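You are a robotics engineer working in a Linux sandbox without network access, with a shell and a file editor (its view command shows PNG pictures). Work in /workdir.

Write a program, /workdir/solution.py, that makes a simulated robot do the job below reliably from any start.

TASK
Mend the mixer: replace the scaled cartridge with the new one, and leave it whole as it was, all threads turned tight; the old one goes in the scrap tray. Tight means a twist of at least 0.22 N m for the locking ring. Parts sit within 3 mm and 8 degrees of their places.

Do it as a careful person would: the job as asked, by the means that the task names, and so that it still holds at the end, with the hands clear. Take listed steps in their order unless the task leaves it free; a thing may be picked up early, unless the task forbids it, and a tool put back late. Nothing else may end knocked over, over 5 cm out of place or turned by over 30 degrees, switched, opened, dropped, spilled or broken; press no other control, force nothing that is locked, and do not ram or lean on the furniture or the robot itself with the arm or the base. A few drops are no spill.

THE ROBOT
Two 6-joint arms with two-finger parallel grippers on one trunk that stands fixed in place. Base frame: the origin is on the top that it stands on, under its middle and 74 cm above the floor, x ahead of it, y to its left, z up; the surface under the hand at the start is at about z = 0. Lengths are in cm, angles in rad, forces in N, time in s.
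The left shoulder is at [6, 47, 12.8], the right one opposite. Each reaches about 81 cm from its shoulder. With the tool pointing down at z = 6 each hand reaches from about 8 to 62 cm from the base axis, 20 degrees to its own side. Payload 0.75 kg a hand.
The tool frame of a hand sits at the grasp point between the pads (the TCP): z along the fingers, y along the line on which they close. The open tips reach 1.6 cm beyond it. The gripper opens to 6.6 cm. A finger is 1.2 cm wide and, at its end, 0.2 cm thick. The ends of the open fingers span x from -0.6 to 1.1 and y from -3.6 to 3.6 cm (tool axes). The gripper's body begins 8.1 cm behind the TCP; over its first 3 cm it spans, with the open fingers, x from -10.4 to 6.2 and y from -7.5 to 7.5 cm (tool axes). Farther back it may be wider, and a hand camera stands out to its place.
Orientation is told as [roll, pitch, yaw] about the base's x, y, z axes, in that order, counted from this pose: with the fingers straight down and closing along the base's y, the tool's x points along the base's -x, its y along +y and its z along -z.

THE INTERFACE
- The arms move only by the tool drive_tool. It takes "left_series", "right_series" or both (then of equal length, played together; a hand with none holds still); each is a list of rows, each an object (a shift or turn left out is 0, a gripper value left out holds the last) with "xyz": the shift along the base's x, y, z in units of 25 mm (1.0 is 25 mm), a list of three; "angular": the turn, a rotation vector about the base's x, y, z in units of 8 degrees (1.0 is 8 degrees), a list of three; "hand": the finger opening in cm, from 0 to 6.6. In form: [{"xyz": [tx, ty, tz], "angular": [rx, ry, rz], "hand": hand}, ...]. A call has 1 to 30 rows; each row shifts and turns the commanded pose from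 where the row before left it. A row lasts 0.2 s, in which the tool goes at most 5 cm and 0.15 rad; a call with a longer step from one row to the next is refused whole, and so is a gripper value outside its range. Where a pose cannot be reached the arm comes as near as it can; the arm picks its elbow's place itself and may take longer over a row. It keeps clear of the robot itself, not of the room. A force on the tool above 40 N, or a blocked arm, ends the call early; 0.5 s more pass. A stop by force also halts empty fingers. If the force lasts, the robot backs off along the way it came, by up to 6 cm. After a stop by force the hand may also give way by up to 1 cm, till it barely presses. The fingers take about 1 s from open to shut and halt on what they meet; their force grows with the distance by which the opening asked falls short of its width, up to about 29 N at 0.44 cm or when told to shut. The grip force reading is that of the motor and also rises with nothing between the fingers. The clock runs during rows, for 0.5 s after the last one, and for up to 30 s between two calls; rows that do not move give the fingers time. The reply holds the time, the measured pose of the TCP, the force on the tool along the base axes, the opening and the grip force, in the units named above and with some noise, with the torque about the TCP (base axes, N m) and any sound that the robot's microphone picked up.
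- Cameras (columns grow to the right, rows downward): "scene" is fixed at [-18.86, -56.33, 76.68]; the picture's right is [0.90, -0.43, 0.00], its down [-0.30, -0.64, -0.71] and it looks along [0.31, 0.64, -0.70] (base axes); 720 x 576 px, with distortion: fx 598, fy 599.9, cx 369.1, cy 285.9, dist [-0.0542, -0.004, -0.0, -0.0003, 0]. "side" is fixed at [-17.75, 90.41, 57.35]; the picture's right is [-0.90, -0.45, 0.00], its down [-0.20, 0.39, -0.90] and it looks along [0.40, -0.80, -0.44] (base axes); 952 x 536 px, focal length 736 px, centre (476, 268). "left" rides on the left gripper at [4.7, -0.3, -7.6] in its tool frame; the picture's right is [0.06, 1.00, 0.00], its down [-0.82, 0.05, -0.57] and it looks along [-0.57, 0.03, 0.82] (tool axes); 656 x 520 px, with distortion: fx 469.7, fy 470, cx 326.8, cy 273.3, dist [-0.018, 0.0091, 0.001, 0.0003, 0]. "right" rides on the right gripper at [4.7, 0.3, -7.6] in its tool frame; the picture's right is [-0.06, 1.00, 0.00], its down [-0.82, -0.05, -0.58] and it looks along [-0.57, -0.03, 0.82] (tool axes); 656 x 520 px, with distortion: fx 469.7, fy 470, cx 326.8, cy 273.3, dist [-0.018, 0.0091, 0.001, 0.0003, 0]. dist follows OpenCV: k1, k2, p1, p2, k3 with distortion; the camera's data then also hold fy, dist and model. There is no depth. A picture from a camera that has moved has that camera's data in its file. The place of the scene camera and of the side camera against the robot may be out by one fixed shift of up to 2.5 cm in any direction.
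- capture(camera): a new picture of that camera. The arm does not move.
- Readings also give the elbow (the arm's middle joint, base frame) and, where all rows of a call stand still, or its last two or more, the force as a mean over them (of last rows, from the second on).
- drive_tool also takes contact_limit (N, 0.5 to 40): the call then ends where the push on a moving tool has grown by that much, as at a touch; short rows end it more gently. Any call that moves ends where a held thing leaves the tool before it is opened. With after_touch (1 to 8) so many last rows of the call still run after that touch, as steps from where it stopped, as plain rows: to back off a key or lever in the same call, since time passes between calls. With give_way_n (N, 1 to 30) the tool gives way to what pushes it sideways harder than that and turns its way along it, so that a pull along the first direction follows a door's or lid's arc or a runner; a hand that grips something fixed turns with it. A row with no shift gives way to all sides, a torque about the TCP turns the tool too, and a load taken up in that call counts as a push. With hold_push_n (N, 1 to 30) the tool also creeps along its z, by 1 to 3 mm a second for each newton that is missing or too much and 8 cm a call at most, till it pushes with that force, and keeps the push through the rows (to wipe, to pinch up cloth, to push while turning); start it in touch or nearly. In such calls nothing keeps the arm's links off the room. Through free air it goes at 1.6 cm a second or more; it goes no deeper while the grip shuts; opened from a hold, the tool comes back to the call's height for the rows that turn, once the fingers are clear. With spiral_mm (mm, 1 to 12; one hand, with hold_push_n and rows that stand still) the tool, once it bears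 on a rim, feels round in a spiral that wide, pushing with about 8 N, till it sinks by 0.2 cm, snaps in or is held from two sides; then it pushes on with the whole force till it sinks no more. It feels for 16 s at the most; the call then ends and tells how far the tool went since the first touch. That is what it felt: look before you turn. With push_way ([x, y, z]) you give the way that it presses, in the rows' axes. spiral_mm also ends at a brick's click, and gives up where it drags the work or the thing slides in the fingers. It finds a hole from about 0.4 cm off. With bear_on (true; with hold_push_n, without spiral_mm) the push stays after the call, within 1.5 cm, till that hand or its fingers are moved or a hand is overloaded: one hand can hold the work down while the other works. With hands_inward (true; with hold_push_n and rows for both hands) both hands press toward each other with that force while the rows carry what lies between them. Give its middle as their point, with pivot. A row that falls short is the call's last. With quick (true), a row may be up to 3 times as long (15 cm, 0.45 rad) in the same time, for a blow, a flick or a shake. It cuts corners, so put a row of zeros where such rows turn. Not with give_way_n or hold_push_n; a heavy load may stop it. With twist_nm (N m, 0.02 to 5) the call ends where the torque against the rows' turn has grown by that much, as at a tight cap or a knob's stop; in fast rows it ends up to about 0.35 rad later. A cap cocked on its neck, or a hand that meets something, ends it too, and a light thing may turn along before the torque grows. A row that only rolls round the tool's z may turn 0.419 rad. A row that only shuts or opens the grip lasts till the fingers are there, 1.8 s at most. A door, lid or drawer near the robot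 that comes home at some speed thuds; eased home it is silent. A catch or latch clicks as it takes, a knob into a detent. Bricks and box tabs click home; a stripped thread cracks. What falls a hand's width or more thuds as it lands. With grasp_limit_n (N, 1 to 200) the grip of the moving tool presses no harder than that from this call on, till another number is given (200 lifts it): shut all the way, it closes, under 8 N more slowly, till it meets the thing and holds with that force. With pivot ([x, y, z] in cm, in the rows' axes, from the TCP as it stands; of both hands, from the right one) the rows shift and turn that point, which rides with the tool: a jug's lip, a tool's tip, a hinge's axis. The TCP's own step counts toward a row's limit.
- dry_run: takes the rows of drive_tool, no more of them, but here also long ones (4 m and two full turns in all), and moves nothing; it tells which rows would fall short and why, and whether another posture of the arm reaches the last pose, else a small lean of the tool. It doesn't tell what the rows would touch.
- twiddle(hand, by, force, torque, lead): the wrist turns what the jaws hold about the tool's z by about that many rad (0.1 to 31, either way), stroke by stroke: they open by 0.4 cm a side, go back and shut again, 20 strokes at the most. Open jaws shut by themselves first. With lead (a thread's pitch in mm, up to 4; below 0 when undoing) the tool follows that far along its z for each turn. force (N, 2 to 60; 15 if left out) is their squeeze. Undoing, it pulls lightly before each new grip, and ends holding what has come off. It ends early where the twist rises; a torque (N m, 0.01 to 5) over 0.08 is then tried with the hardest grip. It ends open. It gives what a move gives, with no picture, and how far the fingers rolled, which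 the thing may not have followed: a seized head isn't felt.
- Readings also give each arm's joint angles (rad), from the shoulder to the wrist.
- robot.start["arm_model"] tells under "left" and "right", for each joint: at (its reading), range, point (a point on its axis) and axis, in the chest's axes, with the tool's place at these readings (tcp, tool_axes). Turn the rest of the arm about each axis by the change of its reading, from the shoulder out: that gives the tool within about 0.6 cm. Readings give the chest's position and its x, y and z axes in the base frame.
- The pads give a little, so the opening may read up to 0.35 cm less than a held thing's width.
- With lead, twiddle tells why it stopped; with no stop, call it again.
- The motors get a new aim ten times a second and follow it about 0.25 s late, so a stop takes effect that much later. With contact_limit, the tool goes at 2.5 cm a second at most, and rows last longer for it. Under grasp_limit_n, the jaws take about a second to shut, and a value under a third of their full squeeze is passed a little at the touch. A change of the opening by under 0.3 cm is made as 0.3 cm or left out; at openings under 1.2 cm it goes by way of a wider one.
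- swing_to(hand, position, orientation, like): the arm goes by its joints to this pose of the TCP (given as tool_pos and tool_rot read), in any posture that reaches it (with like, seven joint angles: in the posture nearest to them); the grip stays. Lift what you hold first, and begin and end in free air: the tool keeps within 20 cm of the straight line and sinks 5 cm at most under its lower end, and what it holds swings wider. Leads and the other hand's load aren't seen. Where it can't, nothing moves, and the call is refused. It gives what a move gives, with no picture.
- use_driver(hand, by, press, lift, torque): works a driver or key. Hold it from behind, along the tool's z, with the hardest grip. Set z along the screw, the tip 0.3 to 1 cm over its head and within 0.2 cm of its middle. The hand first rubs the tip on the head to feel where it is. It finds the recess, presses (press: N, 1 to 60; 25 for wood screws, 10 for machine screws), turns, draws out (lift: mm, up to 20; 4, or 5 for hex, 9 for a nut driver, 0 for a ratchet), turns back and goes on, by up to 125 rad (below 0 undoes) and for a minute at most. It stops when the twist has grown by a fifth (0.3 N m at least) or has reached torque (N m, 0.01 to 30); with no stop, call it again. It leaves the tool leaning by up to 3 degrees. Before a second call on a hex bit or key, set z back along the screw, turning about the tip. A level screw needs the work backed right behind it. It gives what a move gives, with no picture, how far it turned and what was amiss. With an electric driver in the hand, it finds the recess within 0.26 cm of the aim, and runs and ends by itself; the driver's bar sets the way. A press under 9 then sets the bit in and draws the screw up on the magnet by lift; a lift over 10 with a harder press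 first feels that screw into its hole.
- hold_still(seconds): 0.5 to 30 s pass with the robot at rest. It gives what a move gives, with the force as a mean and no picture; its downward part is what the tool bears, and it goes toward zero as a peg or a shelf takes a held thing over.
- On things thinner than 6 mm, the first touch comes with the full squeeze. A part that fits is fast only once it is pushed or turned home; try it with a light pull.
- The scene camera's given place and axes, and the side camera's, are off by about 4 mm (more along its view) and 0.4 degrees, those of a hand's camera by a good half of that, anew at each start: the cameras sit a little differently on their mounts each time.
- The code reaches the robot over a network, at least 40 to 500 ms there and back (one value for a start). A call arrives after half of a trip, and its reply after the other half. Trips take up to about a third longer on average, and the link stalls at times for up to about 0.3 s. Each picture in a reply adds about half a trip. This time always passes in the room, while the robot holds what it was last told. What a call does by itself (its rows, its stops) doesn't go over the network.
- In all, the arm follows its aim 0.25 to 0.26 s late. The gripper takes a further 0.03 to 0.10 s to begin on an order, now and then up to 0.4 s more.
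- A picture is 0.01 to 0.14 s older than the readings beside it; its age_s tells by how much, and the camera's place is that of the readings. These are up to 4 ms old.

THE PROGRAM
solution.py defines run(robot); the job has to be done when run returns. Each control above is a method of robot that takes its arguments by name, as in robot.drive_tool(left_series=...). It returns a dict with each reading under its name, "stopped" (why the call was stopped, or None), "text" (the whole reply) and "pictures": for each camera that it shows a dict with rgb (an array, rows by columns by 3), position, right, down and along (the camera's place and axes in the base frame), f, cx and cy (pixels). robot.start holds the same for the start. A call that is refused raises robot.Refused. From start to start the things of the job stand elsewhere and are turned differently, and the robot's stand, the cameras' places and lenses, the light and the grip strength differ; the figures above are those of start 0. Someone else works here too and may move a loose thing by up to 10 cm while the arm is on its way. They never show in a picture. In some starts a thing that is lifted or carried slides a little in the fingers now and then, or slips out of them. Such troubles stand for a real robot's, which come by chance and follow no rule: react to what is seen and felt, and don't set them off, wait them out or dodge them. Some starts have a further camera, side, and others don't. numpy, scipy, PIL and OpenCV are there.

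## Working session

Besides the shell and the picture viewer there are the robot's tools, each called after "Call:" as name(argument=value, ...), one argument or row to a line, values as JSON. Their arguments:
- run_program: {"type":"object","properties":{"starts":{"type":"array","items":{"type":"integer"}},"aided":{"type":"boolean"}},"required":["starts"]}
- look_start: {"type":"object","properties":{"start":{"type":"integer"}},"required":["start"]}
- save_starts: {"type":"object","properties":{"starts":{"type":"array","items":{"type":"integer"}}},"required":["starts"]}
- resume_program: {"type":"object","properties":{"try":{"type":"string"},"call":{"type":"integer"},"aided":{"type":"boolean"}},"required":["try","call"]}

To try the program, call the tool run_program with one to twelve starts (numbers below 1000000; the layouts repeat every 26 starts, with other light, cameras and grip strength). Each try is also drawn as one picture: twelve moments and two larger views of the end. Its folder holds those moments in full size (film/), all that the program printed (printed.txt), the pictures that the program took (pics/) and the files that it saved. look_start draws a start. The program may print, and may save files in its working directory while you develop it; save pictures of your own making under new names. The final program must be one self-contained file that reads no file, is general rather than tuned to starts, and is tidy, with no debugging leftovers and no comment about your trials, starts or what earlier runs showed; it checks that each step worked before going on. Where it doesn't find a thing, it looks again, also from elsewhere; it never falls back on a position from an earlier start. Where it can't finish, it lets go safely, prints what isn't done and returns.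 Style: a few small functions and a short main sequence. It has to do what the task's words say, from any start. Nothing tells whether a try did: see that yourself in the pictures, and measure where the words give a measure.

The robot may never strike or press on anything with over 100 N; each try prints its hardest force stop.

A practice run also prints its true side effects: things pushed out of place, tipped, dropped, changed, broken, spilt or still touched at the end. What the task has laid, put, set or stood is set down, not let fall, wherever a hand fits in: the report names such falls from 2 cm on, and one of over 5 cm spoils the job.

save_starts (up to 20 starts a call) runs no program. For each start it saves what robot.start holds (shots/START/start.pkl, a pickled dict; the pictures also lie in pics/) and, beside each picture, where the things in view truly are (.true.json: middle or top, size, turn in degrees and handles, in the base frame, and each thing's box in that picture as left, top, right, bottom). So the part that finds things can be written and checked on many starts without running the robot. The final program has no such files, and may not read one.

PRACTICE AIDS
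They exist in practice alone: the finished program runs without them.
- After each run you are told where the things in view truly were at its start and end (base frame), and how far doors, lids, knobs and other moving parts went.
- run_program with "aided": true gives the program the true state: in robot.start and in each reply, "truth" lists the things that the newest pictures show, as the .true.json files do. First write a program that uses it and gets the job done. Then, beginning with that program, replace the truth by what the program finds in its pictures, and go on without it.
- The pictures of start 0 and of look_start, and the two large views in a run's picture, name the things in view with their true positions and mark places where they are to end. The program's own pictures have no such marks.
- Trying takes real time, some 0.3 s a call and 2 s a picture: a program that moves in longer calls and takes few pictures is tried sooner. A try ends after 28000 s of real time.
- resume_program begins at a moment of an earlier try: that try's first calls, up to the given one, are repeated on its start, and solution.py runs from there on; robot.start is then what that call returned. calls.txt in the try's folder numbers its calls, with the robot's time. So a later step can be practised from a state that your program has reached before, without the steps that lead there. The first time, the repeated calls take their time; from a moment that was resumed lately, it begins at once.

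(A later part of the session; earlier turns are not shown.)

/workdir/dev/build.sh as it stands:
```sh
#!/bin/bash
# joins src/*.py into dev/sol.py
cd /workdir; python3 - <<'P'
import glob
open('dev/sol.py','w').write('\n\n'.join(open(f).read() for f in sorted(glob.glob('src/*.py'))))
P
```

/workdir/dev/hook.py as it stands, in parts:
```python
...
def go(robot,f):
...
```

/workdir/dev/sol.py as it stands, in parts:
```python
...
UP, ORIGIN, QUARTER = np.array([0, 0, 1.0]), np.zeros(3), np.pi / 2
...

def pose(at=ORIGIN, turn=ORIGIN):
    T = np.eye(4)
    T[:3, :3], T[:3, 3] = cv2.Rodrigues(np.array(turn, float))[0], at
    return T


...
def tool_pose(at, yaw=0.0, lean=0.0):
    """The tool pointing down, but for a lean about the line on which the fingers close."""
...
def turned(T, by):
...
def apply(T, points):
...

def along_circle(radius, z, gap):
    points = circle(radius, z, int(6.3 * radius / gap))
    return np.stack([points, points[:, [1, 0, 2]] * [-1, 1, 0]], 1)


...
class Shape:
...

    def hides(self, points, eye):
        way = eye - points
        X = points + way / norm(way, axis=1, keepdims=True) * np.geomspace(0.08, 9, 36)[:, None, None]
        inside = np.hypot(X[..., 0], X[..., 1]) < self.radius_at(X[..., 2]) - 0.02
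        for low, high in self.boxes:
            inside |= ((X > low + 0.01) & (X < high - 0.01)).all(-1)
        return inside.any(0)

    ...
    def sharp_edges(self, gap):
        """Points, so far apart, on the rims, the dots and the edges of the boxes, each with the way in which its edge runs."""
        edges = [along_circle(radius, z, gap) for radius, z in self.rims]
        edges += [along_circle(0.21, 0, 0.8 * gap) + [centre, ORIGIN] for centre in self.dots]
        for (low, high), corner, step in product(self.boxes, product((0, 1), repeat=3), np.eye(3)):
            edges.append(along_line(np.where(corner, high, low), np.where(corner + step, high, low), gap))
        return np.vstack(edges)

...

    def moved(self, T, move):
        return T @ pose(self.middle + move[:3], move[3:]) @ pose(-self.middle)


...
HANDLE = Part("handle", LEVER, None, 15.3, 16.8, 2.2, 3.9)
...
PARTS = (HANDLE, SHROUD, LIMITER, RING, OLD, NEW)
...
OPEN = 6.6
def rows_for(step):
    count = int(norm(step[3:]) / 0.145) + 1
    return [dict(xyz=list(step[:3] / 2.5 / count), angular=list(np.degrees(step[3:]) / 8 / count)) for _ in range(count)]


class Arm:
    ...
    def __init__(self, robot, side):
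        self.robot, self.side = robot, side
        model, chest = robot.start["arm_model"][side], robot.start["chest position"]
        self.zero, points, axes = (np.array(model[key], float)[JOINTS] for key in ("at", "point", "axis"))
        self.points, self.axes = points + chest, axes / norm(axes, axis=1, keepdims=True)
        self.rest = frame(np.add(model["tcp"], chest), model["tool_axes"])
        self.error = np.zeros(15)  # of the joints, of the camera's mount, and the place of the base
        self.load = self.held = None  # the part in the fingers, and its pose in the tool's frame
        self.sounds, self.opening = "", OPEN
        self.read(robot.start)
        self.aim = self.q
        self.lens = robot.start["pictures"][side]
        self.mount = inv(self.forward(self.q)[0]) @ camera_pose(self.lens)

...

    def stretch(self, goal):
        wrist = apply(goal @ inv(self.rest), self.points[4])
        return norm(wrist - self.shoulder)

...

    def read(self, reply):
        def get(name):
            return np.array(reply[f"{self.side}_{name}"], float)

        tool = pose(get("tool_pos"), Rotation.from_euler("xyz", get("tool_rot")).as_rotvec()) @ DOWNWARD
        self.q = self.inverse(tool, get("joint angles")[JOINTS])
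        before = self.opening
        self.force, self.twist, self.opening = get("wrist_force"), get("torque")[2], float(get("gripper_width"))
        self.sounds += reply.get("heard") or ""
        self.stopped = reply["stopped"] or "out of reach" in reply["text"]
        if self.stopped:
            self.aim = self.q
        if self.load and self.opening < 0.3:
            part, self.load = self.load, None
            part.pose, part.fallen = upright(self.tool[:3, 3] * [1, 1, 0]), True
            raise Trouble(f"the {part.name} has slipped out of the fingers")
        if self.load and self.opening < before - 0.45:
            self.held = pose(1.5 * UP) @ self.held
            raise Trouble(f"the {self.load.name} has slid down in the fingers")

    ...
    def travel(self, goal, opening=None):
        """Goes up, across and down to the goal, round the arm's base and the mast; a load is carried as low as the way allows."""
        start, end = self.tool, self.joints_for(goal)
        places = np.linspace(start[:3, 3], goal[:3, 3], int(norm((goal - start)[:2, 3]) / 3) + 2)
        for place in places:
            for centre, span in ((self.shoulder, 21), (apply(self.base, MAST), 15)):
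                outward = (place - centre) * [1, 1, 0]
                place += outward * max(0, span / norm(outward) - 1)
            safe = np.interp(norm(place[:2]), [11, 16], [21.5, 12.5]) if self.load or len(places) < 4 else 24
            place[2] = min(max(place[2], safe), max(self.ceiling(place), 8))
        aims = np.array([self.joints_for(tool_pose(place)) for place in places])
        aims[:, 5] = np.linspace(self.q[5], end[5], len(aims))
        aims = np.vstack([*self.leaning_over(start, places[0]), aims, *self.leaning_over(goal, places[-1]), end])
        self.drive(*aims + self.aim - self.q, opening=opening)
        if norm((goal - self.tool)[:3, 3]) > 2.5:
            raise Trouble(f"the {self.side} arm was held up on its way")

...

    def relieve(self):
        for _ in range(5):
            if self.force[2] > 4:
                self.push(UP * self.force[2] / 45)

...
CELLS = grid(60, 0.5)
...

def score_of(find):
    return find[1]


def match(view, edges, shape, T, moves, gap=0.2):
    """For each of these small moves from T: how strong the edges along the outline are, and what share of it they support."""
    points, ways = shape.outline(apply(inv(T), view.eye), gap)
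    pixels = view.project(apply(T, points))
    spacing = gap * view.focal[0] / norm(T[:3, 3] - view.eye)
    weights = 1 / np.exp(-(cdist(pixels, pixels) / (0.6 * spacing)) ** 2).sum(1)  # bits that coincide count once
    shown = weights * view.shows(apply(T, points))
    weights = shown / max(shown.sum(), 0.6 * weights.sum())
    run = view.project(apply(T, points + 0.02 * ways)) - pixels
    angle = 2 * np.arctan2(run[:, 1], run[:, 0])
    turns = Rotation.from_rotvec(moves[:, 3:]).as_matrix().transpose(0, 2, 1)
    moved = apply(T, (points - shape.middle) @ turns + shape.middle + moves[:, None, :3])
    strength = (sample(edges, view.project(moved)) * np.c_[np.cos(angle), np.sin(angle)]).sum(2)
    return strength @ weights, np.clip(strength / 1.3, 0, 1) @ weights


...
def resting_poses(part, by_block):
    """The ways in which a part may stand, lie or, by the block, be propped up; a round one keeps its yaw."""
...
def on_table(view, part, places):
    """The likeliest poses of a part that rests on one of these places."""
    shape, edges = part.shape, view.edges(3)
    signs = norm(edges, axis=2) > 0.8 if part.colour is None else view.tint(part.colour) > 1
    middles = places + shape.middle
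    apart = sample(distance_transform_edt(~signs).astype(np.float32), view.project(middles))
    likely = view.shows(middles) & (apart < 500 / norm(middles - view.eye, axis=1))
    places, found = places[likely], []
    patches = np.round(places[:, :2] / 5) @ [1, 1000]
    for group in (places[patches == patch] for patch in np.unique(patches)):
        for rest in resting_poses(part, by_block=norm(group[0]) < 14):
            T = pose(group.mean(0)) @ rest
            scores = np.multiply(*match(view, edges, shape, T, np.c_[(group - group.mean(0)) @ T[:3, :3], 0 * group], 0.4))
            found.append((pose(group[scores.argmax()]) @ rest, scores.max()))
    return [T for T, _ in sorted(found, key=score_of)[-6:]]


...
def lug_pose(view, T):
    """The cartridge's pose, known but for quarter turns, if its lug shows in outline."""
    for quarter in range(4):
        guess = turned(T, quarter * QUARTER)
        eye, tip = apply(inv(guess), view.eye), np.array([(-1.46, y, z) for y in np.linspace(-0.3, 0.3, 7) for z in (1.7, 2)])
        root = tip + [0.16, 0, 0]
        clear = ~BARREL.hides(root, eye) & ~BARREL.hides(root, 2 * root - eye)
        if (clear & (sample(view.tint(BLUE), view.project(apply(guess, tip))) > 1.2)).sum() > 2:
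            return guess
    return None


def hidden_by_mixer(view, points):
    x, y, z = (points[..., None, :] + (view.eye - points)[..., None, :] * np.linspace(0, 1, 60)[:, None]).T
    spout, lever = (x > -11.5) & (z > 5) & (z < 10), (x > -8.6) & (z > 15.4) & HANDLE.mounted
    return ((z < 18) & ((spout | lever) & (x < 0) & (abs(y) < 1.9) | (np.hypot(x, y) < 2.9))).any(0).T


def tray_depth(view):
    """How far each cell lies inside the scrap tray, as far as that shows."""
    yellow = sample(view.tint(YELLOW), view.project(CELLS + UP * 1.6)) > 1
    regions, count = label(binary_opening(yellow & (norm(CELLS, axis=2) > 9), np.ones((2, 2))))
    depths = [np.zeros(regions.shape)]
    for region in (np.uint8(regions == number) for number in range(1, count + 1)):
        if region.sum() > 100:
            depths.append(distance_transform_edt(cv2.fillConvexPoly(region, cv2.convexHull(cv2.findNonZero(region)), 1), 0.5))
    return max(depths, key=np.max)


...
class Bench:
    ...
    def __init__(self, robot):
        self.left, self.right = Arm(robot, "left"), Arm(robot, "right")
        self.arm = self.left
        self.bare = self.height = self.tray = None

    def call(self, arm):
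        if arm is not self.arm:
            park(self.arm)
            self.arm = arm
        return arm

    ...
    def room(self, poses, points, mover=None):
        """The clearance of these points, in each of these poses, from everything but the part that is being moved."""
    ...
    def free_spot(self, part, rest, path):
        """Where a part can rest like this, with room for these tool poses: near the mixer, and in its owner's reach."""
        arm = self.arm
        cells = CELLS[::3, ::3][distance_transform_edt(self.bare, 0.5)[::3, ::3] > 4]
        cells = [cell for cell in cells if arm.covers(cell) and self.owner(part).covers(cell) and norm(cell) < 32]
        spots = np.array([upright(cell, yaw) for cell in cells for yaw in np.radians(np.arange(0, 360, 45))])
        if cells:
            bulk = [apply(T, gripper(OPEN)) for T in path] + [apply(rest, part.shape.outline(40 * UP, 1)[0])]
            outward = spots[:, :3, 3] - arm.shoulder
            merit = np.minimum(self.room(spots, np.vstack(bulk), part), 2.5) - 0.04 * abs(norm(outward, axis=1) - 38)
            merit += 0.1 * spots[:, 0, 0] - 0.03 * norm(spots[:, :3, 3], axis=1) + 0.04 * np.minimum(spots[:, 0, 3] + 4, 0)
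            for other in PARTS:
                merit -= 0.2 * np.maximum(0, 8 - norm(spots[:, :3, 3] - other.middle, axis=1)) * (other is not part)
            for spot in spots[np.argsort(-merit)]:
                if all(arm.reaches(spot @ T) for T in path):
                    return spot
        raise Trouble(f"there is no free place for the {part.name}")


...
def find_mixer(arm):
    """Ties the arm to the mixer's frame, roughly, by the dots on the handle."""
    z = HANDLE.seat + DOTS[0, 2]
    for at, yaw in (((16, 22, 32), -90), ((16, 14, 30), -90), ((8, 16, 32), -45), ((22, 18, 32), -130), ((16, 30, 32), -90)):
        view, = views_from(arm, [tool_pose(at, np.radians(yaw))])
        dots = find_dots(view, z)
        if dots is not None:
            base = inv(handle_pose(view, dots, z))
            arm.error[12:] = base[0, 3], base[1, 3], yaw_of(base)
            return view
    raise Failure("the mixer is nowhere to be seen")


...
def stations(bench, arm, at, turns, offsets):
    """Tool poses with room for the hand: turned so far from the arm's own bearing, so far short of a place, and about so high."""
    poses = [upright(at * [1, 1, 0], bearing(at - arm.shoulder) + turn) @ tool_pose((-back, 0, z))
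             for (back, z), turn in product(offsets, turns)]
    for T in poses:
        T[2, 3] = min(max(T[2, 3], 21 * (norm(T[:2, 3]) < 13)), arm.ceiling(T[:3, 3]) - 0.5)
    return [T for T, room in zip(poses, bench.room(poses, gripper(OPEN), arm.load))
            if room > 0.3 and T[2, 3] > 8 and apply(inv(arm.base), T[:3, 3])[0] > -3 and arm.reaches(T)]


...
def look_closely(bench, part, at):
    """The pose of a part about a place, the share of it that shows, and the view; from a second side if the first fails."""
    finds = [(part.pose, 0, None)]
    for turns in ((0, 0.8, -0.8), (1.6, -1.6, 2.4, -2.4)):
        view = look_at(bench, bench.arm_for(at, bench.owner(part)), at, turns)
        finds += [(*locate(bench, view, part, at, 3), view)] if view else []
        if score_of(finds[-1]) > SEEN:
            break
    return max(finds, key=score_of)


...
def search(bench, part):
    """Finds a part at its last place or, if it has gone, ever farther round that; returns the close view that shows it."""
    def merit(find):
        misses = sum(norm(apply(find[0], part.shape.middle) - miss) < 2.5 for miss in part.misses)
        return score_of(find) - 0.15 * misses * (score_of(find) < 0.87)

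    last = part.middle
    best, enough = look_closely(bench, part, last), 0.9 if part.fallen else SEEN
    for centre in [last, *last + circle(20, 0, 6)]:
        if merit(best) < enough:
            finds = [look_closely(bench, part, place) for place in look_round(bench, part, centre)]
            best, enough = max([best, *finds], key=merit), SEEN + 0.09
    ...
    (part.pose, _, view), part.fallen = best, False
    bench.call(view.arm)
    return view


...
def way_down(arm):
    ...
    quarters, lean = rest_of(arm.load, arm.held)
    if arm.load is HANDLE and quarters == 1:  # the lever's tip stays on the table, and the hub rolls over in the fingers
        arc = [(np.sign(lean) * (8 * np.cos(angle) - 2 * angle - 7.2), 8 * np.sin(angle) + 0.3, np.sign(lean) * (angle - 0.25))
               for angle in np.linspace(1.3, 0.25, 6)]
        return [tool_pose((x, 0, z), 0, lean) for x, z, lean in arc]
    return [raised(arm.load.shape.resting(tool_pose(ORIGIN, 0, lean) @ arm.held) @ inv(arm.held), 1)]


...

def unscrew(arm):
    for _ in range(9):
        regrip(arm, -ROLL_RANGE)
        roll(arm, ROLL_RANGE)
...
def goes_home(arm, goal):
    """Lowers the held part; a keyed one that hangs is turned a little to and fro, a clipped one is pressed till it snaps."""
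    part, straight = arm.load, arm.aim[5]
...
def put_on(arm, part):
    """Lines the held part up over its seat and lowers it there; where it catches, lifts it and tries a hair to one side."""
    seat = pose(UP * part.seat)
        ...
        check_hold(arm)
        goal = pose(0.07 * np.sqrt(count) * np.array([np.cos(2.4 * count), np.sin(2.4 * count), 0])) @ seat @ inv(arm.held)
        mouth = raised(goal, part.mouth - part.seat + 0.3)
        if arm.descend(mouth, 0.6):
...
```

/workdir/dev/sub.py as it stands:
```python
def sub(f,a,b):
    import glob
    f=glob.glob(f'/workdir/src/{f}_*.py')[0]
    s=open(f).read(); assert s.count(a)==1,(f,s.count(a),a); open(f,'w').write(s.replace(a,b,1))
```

```bash
cd /workdir/dev; cat > /tmp/e.py <<'E'
from sub import sub
sub('a','"""Points, so far apart, on the rims, the dots and the edges of the boxes, each with the way in which its edge runs."""','"""Points, so far apart, on the rims, dots and boxes, each with the way in which its edge runs."""')
sub('a','''def along_circle(radius, z, gap):
''','''def along_circle(radius, z, gap):
    """Pairs of a point and the way in which the circle runs there."""
''')
sub('a','''def pose(at=ORIGIN, turn=ORIGIN):
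''','''def pose(at=ORIGIN, turn=ORIGIN):
    """The pose at a place, turned by a rotation vector."""
''')
sub('a','''    def hides(self, points, eye):
''','''    def hides(self, points, eye):
        """Whether the body is in the way between each of these points and the eye."""
''')
sub('a','''    def moved(self, T, move):
''','''    def moved(self, T, move):
        """T after a shift and a turn about the body's middle, both in its own axes."""
''')
sub('c','''    count = int(norm(step[3:]) / 0.145) + 1
    return [dict(xyz=list(step[:3] / 2.5 / count), angular=list(np.degrees(step[3:]) / 8 / count)) for _ in range(count)]
''','''    """The rows of drive_tool for a shift and a turn."""
    count = int(norm(step[3:]) / 0.145) + 1
    xyz, angular = step[:3] / 2.5 / count, np.degrees(step[3:]) / 8 / count
    return [dict(xyz=list(xyz), angular=list(angular)) for _ in range(count)]
''')
sub('c','''"""Goes up, across and down to the goal, round the arm's base and the mast; a load is carried as low as the way allows."""''','''"""Goes up, across and down to the goal, round the arm's base and the mast; a load is carried low."""''')
sub('c','''    def read(self, reply):
''','''    def read(self, reply):
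        """Takes in a reply's readings, and notices a load that has slipped."""
''')
sub('c','''    def stretch(self, goal):
''','''    def stretch(self, goal):
        """How far the wrist is from the shoulder in this pose."""
''')
sub('c','''    def relieve(self):
''','''    def relieve(self):
        """Eases off till the hand hardly presses."""
''')
sub('c','''        self.sounds, self.opening = "", OPEN
        self.read(robot.start)
        self.aim = self.q
''','''        self.sounds, self.opening = "", OPEN
        self.read(robot.start)
        self.aim = self.q  # the joint angles last commanded
''')
sub('d','"""For each of these small moves from T: how strong the edges along the outline are, and what share of it they support."""','"""For each small move from T: how strong the edges along the outline are, and what share of it they support."""')
sub('d','''        for rest in resting_poses(part, by_block=norm(group[0]) < 14):
            T = pose(group.mean(0)) @ rest
            scores = np.multiply(*match(view, edges, shape, T, np.c_[(group - group.mean(0)) @ T[:3, :3], 0 * group], 0.4))
''','''        for rest in resting_poses(part, by_block=norm(group[0]) < 14):
            moves = np.c_[(group - group.mean(0)) @ rest[:3, :3], np.zeros_like(group)]
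            scores = np.multiply(*match(view, edges, shape, pose(group.mean(0)) @ rest, moves, 0.4))
''')
sub('d','''    for quarter in range(4):
        guess = turned(T, quarter * QUARTER)
        eye, tip = apply(inv(guess), view.eye), np.array([(-1.46, y, z) for y in np.linspace(-0.3, 0.3, 7) for z in (1.7, 2)])
        root = tip + [0.16, 0, 0]
''','''    tip = np.array([(-1.46, y, z) for y in np.linspace(-0.3, 0.3, 7) for z in (1.7, 2)])
    root = tip + [0.16, 0, 0]
    for quarter in range(4):
        guess = turned(T, quarter * QUARTER)
        eye = apply(inv(guess), view.eye)
''')
sub('d','''            depths.append(distance_transform_edt(cv2.fillConvexPoly(region, cv2.convexHull(cv2.findNonZero(region)), 1), 0.5))
''','''            filled = cv2.fillConvexPoly(region, cv2.convexHull(cv2.findNonZero(region)), 1)
            depths.append(distance_transform_edt(filled, 0.5))
''')
sub('d','''def hidden_by_mixer(view, points):
''','''def hidden_by_mixer(view, points):
    """Whether the mixer's body, spout or lever is in the way between each of these points and the camera."""
''')
sub('d','''def score_of(find):
''','''def score_of(find):
    """A find is a pose, a score and perhaps the view that showed it."""
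''')
sub('e','''            outward = spots[:, :3, 3] - arm.shoulder
            merit = np.minimum(self.room(spots, np.vstack(bulk), part), 2.5) - 0.04 * abs(norm(outward, axis=1) - 38)
            merit += 0.1 * spots[:, 0, 0] - 0.03 * norm(spots[:, :3, 3], axis=1) + 0.04 * np.minimum(spots[:, 0, 3] + 4, 0)
            for other in PARTS:
                merit -= 0.2 * np.maximum(0, 8 - norm(spots[:, :3, 3] - other.middle, axis=1)) * (other is not part)
''','''            at = spots[:, :3, 3]
            merit = np.minimum(self.room(spots, np.vstack(bulk), part), 2.5) + 0.1 * spots[:, 0, 0]
            merit -= 0.04 * abs(norm(at - arm.shoulder, axis=1) - 38) + 0.03 * norm(at, axis=1)
            merit -= 0.04 * np.maximum(0, -4 - at[:, 0])  # toward the table's rear edge
            for other in PARTS:
                merit -= 0.2 * np.maximum(0, 8 - norm(at - other.middle, axis=1)) * (other is not part)
''')
sub('e','''    for at, yaw in (((16, 22, 32), -90), ((16, 14, 30), -90), ((8, 16, 32), -45), ((22, 18, 32), -130), ((16, 30, 32), -90)):
''','''    for *at, yaw in ((16, 22, 32, -90), (16, 14, 30, -90), (8, 16, 32, -45), (22, 18, 32, -130), (16, 30, 32, -90)):
''')
sub('e','''    def call(self, arm):
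''','''    def call(self, arm):
        """Makes this arm the working one."""
''')
sub('e','''        self.bare = self.height = self.tray = None
''','''        self.bare = self.height = self.tray = None  # maps over CELLS
''')
sub('f','''"""Tool poses with room for the hand: turned so far from the arm's own bearing, so far short of a place, and about so high."""''','''"""Tool poses with room for the hand: turned so far from the arm's bearing, so far short of a place and so high."""''')
sub('f','''"""The pose of a part about a place, the share of it that shows, and the view; from a second side if the first fails."""''','''"""The best find of a part about a place; from a second side if the first fails."""''')
sub('f','''"""Finds a part at its last place or, if it has gone, ever farther round that; returns the close view that shows it."""''','''"""Finds a part at its last place or, if it has gone, ever farther round that, and calls the arm that saw it."""''')
sub('f','''    bench.call(view.arm)
    return view
''','''    bench.call(view.arm)
''')
sub('f','''    if arm.load is HANDLE and quarters == 1:  # the lever's tip stays on the table, and the hub rolls over in the fingers
        arc = [(np.sign(lean) * (8 * np.cos(angle) - 2 * angle - 7.2), 8 * np.sin(angle) + 0.3, np.sign(lean) * (angle - 0.25))
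               for angle in np.linspace(1.3, 0.25, 6)]
        return [tool_pose((x, 0, z), 0, lean) for x, z, lean in arc]
''','''    if arm.load is HANDLE and quarters == 1:  # the lever's tip stays on the table, and the hub rolls over
        way, slopes = np.sign(lean), np.linspace(1.3, 0.25, 6)
        arc = zip(8 * np.cos(slopes) - 2 * slopes - 7.2, 8 * np.sin(slopes) + 0.3, slopes - 0.25)
        return [tool_pose((way * x, 0, z), 0, way * tilt) for x, z, tilt in arc]
''')
sub('g','"""Lowers the held part; a keyed one that hangs is turned a little to and fro, a clipped one is pressed till it snaps."""','"""Lowers the held part; a keyed one that hangs is turned to and fro, a clipped one is pressed till it snaps."""')
sub('g','"""Lines the held part up over its seat and lowers it there; where it catches, lifts it and tries a hair to one side."""','"""Lines the held part up over its seat and lowers it; where it catches, lifts it and tries a hair to one side."""')
sub('g','''        goal = pose(0.07 * np.sqrt(count) * np.array([np.cos(2.4 * count), np.sin(2.4 * count), 0])) @ seat @ inv(arm.held)
''','''        aside = 0.07 * np.sqrt(count) * np.array([np.cos(2.4 * count), np.sin(2.4 * count), 0])
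        goal = pose(aside) @ seat @ inv(arm.held)
''')
sub('g','''def unscrew(arm):
''','''def unscrew(arm):
    """Turns the ring back, stroke by stroke, till it follows a light pull."""
''')
E
python3 -c "
import sys; sys.path.insert(0,'/workdir/dev'); exec(open('/tmp/e.py').read())"; ./build.sh; python3 -c "import sol"; awk 'length>120{print FILENAME":"FNR": "length": "$0}' ../src/*.py | sed 's#../src/##'; grep -n "search(" sol.py; cd ..; cat > solution.py <<'E'
import sys; sys.path.insert(0,'/workdir/dev')
import hook, sol
def run(robot): hook.go(robot, sol.run)
E
```

```text
940:def search(bench, part):
1254:    search(bench, part)
1264:    search(bench, part)
1275:    search(bench, part)
1291:                    search(bench, other)
```

Call:
run_program(
  starts=[18,44,26,27,28,29,31,33,38,39,40,41],
  aided=true,
)

```text
start 18: the program ran to its end; ended at 926 s after 640 calls; force stops 0; side effects: none; picture: runs/031_start18/film.png
truly, at the start (base frame, cm): new cartridge middle [5.2, 7.9, 3.3], turned -2.0 degrees; mixer shroud middle [16.0, 12.0, 13.0], turned -90.0 degrees; mixer handle middle [13.0, 12.0, 16.5], turned -90.0 degrees; scrap top [20.0, -23.0, 0.4], turned -94.0 degrees; mixer leaflet middle [43.9, 39.5, 13.3], turned -83.0 degrees; notebook middle [47.0, -36.0, 0.7], turned -82.0 degrees; scrap tray middle [20.0, -23.0, 1.4], turned -94.0 degrees
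truly, at the end (base frame, cm): new cartridge middle [15.8, 12.0, 13.5], turned -85.0 degrees; mixer shroud middle [16.0, 12.0, 13.0], turned -90.0 degrees; mixer handle middle [13.0, 11.9, 16.5], turned -89.0 degrees; scaled cartridge middle [20.2, -23.4, 3.7], turned -29.0 degrees; scrap top [20.0, -23.0, 0.4], turned -94.0 degrees; scrap tray middle [20.0, -23.0, 1.4], turned -94.0 degrees; mixer leaflet middle [43.9, 39.5, 13.3], turned -83.0 degrees; notebook middle [47.0, -36.0, 0.7], turned -82.0 degrees; marker pen middle [49.0, -21.0, 0.9], turned -15.0 degrees

start 44: the program ran to its end; ended at 1103 s after 678 calls; force stops 0; side effects: none; picture: runs/031_start44/film.png
truly, at the start (base frame, cm): new cartridge middle [5.2, 7.9, 3.3], turned -2.0 degrees; mixer shroud middle [16.0, 12.0, 13.0], turned -90.0 degrees; mixer handle middle [13.0, 12.0, 16.5], turned -90.0 degrees; scrap top [20.0, -23.0, 0.4], turned -94.0 degrees; mixer leaflet middle [43.9, 39.5, 13.3], turned -83.0 degrees; notebook middle [47.0, -36.0, 0.7], turned -82.0 degrees; scrap tray middle [20.0, -23.0, 1.4], turned -94.0 degrees
truly, at the end (base frame, cm): new cartridge middle [15.8, 12.0, 13.5], turned -89.0 degrees; mixer shroud middle [16.0, 12.0, 13.0], turned -89.0 degrees; mixer handle middle [13.0, 12.0, 16.5], turned -90.0 degrees; scaled cartridge middle [20.3, -23.0, 3.7], turned -29.0 degrees; scrap top [20.0, -23.0, 0.4], turned -94.0 degrees; scrap tray middle [20.0, -23.0, 1.4], turned -94.0 degrees; mixer leaflet middle [43.9, 39.5, 13.3], turned -83.0 degrees; notebook middle [47.0, -36.0, 0.7], turned -82.0 degrees; marker pen middle [49.0, -21.0, 0.9], turned -15.0 degrees

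start 26: the program ran to its end; ended at 1099 s after 716 calls; force stops 0; side effects: none; picture: runs/031_start26/film.png
truly, at the start (base frame, cm): new cartridge middle [23.8, -2.8, 3.3], turned -170.0 degrees; mixer shroud middle [16.0, 7.0, 13.0], turned -90.0 degrees; mixer handle middle [13.0, 7.0, 16.5], turned -90.0 degrees; scrap top [11.6, -23.1, 0.4], turned 97.0 degrees; mixer leaflet middle [46.0, 37.6, 13.3], turned -86.0 degrees; scrap tray middle [11.6, -23.1, 1.4], turned 97.0 degrees; marker pen middle [49.0, -26.0, 0.9], turned -15.0 degrees
truly, at the end (base frame, cm): new cartridge middle [15.9, 6.9, 13.5], turned -95.0 degrees; mixer shroud middle [16.0, 7.0, 13.0], turned -80.0 degrees; mixer handle middle [13.0, 7.0, 16.5], turned -90.0 degrees; scaled cartridge middle [11.9, -23.2, 3.7], turned -4.0 degrees; scrap top [11.6, -23.1, 0.4], turned 97.0 degrees; scrap tray middle [11.6, -23.1, 1.4], turned 97.0 degrees; mixer leaflet middle [46.0, 37.6, 13.3], turned -86.0 degrees; marker pen middle [49.0, -26.0, 0.9], turned -15.0 degrees; notebook middle [47.0, -41.0, 0.7], turned -82.0 degrees

start 27: the program ran to its end; ended at 871 s after 604 calls; force stops 0; side effects: none; picture: runs/031_start27/film.png
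truly, at the start (base frame, cm): new cartridge middle [9.3, -5.0, 3.3], turned 5.0 degrees; mixer shroud middle [16.0, 12.0, 13.0], turned -90.0 degrees; mixer handle middle [13.0, 12.0, 16.5], turned -90.0 degrees; scrap top [19.0, -13.9, 0.4], turned -108.0 degrees; mixer leaflet middle [40.0, 49.9, 13.3], turned -79.0 degrees; notebook middle [47.0, -36.0, 0.7], turned -82.0 degrees
truly, at the end (base frame, cm): new cartridge middle [15.9, 12.0, 13.5], turned -90.0 degrees; mixer shroud middle [16.0, 12.0, 13.0], turned -89.0 degrees; mixer handle middle [13.0, 12.0, 16.5], turned -90.0 degrees; scaled cartridge middle [19.2, -13.7, 3.7], turned -11.0 degrees; scrap top [19.0, -13.9, 0.4], turned -108.0 degrees; scrap tray middle [19.0, -13.9, 1.4], turned -108.0 degrees; mixer leaflet middle [40.0, 49.9, 13.3], turned -79.0 degrees; notebook middle [47.0, -36.0, 0.7], turned -82.0 degrees

start 28: the program ran to its end; ended at 889 s after 637 calls; force stops 0; side effects: none; picture: runs/031_start28/film.png
truly, at the start (base frame, cm): new cartridge middle [3.5, -13.3, 3.3], turned -155.0 degrees; mixer shroud middle [16.0, 12.0, 13.0], turned -90.0 degrees; mixer handle middle [13.0, 12.0, 16.5], turned -90.0 degrees; scrap top [20.0, -23.0, 0.4], turned -94.0 degrees; mixer leaflet middle [36.4, 51.8, 13.3], turned -85.0 degrees; notebook middle [47.0, -36.0, 0.7], turned -82.0 degrees; scrap tray middle [20.0, -23.0, 1.4], turned -94.0 degrees
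truly, at the end (base frame, cm): mixer shroud middle [16.0, 12.0, 13.0], turned -90.0 degrees; mixer handle middle [13.0, 12.0, 16.5], turned -90.0 degrees; scaled cartridge middle [20.4, -23.1, 3.7], turned -21.0 degrees; scrap top [20.0, -23.0, 0.4], turned -94.0 degrees; scrap tray middle [20.0, -23.0, 1.4], turned -94.0 degrees; mixer leaflet middle [36.4, 51.8, 13.3], turned -85.0 degrees; notebook middle [47.0, -36.0, 0.7], turned -82.0 degrees

start 29: the program ran to its end; ended at 1602 s after 788 calls; force stops 0; side effects: none; picture: runs/031_start29/film.png
truly, at the start (base frame, cm): new cartridge middle [21.6, 2.6, 3.3], turned -23.0 degrees; mixer shroud middle [16.0, 12.0, 13.0], turned -90.0 degrees; mixer handle middle [13.0, 12.0, 16.5], turned -90.0 degrees; mixer leaflet middle [33.6, 51.7, 13.3], turned -73.0 degrees; notebook middle [47.0, -36.0, 0.7], turned -82.0 degrees; scrap tray middle [20.0, -23.0, 1.4], turned -94.0 degrees
truly, at the end (base frame, cm): new cartridge middle [15.8, 12.0, 13.5], turned -91.0 degrees; mixer shroud middle [16.0, 12.0, 13.0], turned -88.0 degrees; mixer handle middle [13.0, 12.0, 16.5], turned -89.0 degrees; scaled cartridge middle [20.1, -22.7, 3.7], turned -13.0 degrees; scrap top [20.0, -23.0, 0.4], turned -94.0 degrees; scrap tray middle [20.0, -23.0, 1.4], turned -94.0 degrees; mixer leaflet middle [33.6, 51.7, 13.3], turned -73.0 degrees; notebook middle [47.0, -36.0, 0.7], turned -82.0 degrees

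start 31: the program ran to its end; ended at 981 s after 662 calls; force stops 0; side effects: none; picture: runs/031_start31/film.png
truly, at the start (base frame, cm): new cartridge middle [7.1, -19.3, 3.3], turned 154.0 degrees; mixer shroud middle [16.0, 12.0, 13.0], turned -90.0 degrees; mixer handle middle [13.0, 12.0, 16.5], turned -90.0 degrees; scrap top [18.6, -5.9, 0.4], turned 87.0 degrees; mixer leaflet middle [37.1, 32.0, 13.3], turned -91.0 degrees; notebook middle [47.0, -36.0, 0.7], turned -82.0 degrees
truly, at the end (base frame, cm): new cartridge middle [15.8, 12.0, 13.5], turned -91.0 degrees; mixer shroud middle [16.0, 12.0, 13.0], turned -89.0 degrees; mixer handle middle [13.0, 12.0, 16.5], turned -90.0 degrees; scaled cartridge middle [18.5, -6.0, 3.7], turned -166.0 degrees; scrap top [18.6, -5.9, 0.4], turned 87.0 degrees; mixer leaflet middle [37.1, 32.0, 13.3], turned -91.0 degrees; scrap tray middle [18.6, -5.9, 1.4], turned 87.0 degrees; notebook middle [47.0, -36.0, 0.7], turned -82.0 degrees

start 33: the program ran to its end; ended at 1089 s after 685 calls; force stops 0; side effects: none; picture: runs/031_start33/film.png
truly, at the start (base frame, cm): new cartridge middle [5.8, -13.6, 3.3], turned 79.0 degrees; mixer shroud middle [16.0, 2.0, 13.0], turned -90.0 degrees; mixer handle middle [13.0, 2.0, 16.5], turned -90.0 degrees; scrap top [20.0, -33.0, 0.4], turned -94.0 degrees; mixer leaflet middle [32.1, 36.9, 13.3], turned -88.0 degrees; notebook middle [47.0, -46.0, 0.7], turned -82.0 degrees; scrap tray middle [20.0, -33.0, 1.4], turned -94.0 degrees; marker pen middle [49.0, -31.0, 0.9], turned -15.0 degrees
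truly, at the end (base frame, cm): new cartridge middle [15.8, 2.0, 13.5], turned -93.0 degrees; mixer shroud middle [16.0, 2.0, 13.0], turned -89.0 degrees; mixer handle middle [13.0, 2.0, 16.5], turned -89.0 degrees; scaled cartridge middle [20.2, -33.4, 3.7], turned -47.0 degrees; scrap top [20.0, -33.0, 0.4], turned -94.0 degrees; mixer leaflet middle [32.1, 36.9, 13.3], turned -88.0 degrees; scrap tray middle [20.0, -33.0, 1.4], turned -94.0 degrees; marker pen middle [49.0, -31.0, 0.9], turned -15.0 degrees

start 38: the program ran to its end; ended at 1015 s after 590 calls; force stops 0; side effects: none; picture: runs/031_start38/film.png
truly, at the start (base frame, cm): new cartridge middle [11.2, 0.9, 3.3], turned 14.0 degrees; mixer shroud middle [16.0, 12.0, 13.0], turned -90.0 degrees; mixer handle middle [13.0, 12.0, 16.5], turned -90.0 degrees; scrap top [20.0, -23.0, 0.4], turned -94.0 degrees; mixer leaflet middle [41.7, 48.4, 13.3], turned -105.0 degrees; notebook middle [47.0, -36.0, 0.7], turned -82.0 degrees; scrap tray middle [20.0, -23.0, 1.4], turned -94.0 degrees
truly, at the end (base frame, cm): new cartridge middle [15.8, 12.0, 13.5], turned -88.0 degrees; mixer shroud middle [16.0, 12.0, 13.0], turned -90.0 degrees; mixer handle middle [13.0, 12.0, 16.5], turned -90.0 degrees; scaled cartridge middle [19.9, -22.9, 3.7], turned -21.0 degrees; scrap top [20.0, -23.0, 0.4], turned -94.0 degrees; scrap tray middle [20.0, -23.0, 1.4], turned -94.0 degrees; mixer leaflet middle [41.7, 48.4, 13.3], turned -105.0 degrees; notebook middle [47.0, -36.0, 0.7], turned -82.0 degrees; marker pen middle [49.0, -21.0, 0.9], turned -15.0 degrees

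start 39: the program ran to its end; ended at 1005 s after 643 calls; force stops 0; side effects: none; picture: runs/031_start39/film.png
truly, at the start (base frame, cm): new cartridge middle [1.8, 14.9, 3.3], turned -48.0 degrees; mixer shroud middle [16.0, 12.0, 13.0], turned -90.0 degrees; mixer handle middle [13.0, 12.0, 16.5], turned -90.0 degrees; scrap top [15.3, -13.2, 0.4], turned -127.0 degrees; mixer leaflet middle [39.9, 37.9, 13.3], turned -110.0 degrees; notebook middle [47.0, -36.0, 0.7], turned -82.0 degrees
truly, at the end (base frame, cm): new cartridge middle [15.8, 12.0, 13.5], turned -92.0 degrees; mixer shroud middle [16.0, 12.0, 13.0], turned -90.0 degrees; mixer handle middle [13.0, 12.0, 16.5], turned -90.0 degrees; scaled cartridge middle [15.3, -13.4, 3.7], turned -13.0 degrees; scrap top [15.3, -13.2, 0.4], turned -127.0 degrees; scrap tray middle [15.3, -13.2, 1.4], turned -127.0 degrees; mixer leaflet middle [39.9, 37.9, 13.3], turned -110.0 degrees; notebook middle [47.0, -36.0, 0.7], turned -82.0 degrees; marker pen middle [49.0, -21.0, 0.9], turned -15.0 degrees

start 40: the program ran to its end; ended at 978 s after 681 calls; force stops 0; side effects: none; picture: runs/031_start40/film.png
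truly, at the start (base frame, cm): new cartridge middle [17.7, -10.1, 3.3], turned 38.0 degrees; mixer shroud middle [16.0, 12.0, 13.0], turned -90.0 degrees; mixer handle middle [13.0, 12.0, 16.5], turned -90.0 degrees; scrap top [20.0, -23.0, 0.4], turned -94.0 degrees; mixer leaflet middle [33.1, 43.2, 13.3], turned -77.0 degrees; notebook middle [47.0, -36.0, 0.7], turned -82.0 degrees; scrap tray middle [20.0, -23.0, 1.4], turned -94.0 degrees
truly, at the end (base frame, cm): new cartridge middle [15.8, 12.0, 13.5], turned -85.0 degrees; mixer shroud middle [16.0, 12.0, 13.0], turned -90.0 degrees; mixer handle middle [13.0, 12.0, 16.5], turned -89.0 degrees; scaled cartridge middle [20.2, -22.6, 3.7], turned -121.0 degrees; scrap top [20.0, -23.0, 0.4], turned -94.0 degrees; mixer leaflet middle [33.1, 43.2, 13.3], turned -77.0 degrees; scrap tray middle [20.0, -23.0, 1.4], turned -94.0 degrees; notebook middle [47.0, -36.0, 0.7], turned -82.0 degrees

start 41: the program ran to its end; ended at 1113 s after 647 calls; force stops 0; side effects: none; picture: runs/031_start41/film.png
truly, at the start (base frame, cm): new cartridge middle [15.4, -0.5, 3.3], turned -81.0 degrees; mixer shroud middle [16.0, 12.0, 13.0], turned -90.0 degrees; mixer handle middle [13.0, 12.0, 16.5], turned -90.0 degrees; scrap top [11.7, -19.2, 0.4], turned -170.0 degrees; mixer leaflet middle [40.3, 32.8, 13.3], turned -99.0 degrees; notebook middle [47.0, -36.0, 0.7], turned -82.0 degrees
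truly, at the end (base frame, cm): new cartridge middle [15.9, 12.0, 13.5], turned -91.0 degrees; mixer shroud middle [16.0, 12.0, 13.0], turned -90.0 degrees; mixer handle middle [13.0, 12.0, 16.5], turned -90.0 degrees; scaled cartridge middle [11.7, -19.5, 3.7], turned -4.0 degrees; scrap top [11.7, -19.2, 0.4], turned -170.0 degrees; scrap tray middle [11.7, -19.2, 1.4], turned -170.0 degrees; mixer leaflet middle [40.3, 32.8, 13.3], turned -99.0 degrees; notebook middle [47.0, -36.0, 0.7], turned -82.0 degrees; marker pen middle [49.0, -21.0, 0.9], turned -15.0 degrees
```

```bash
cd /workdir; dev/s.sh 031; for s in 26 28; do grep -o "T: .*" runs/031_start$s/out.txt | tr '|' '\n' | grep -E "limiter|new" | tail -4; done
```

```text
== 031_start18
  #639 The mixer is mended.
  #640 END real 948 calls 640
== 031_start26
  #548 Once more, as the shroud is no longer there.
  #715 The mixer is mended.
  #716 END real 1062 calls 716
== 031_start27
  #603 The mixer is mended.
  #604 END real 901 calls 604
== 031_start28
  #636 The mixer is mended.
  #637 END real 926 calls 637
== 031_start29
  #313 Once more, as the fingers missed the scaled cartridge.
  #528 Once more, as the shroud is no longer there. #557 #561 #620
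  #655 Once more, as the hand met something on its way to the shroud.
  #787 The mixer is mended.
  #788 END real 1399 calls 788
== 031_start31
  #471 Once more, as the heat limiter is no longer there.
  #661 The mixer is mended.
  #662 END real 966 calls 662
== 031_start33
  #684 The mixer is mended.
  #685 END real 967 calls 685
== 031_start38
  #589 The mixer is mended.
  #590 END real 954 calls 590
== 031_start39
  #492 Once more, as the shroud is no longer there.
  #642 The mixer is mended.
  #643 END real 1031 calls 643
== 031_start40
  #680 The mixer is mended.
  #681 END real 969 calls 681
== 031_start41
  #214 remove>take (left hand): the held thing left the tool; the commanded pose is now the measured one'} T: sc
  #214 Once more, as the locking ring has slid down in the fingers.
  #215 set_aside>set_down (left hand): the held thing left the tool; the commanded pose is now the measured one'} T: ri
  #215 Once more, as the locking ring has slipped out of the fingers.
  #254 remove>take  (left hand): the held thing left the tool; the commanded pose is now the measured one'} T: r
  #254 Once more, as the locking ring has slipped out of the fingers.
  #646 The mixer is mended.
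  #647 END real 1001 calls 647
== 031_start44
  #353 Once more, as the new cartridge is askew in the fingers.
  #417 Once more, as the locking ring is no longer there.
  #677 The mixer is mended.
  #678 END real 1018 calls 678
T: limiter [ 0.    0.   14.05] yaw=-1 tilt=1
T: limiter [ 0.    0.   13.95] yaw=-1 tilt=0
T: new [ 0.05 -0.01 10.2 ] yaw=-5 tilt=0
T: new [ 0.05 -0.11 10.2 ] yaw=-5 tilt=0
T: limiter [-0.1   0.   14.35] yaw=0 tilt=1
T: limiter [-0.1   0.   14.15] yaw=0 tilt=1
T: limiter [-0.1   0.   13.95] yaw=0 tilt=1
T: limiter [-0.1   0.   13.95] yaw=0 tilt=0
```

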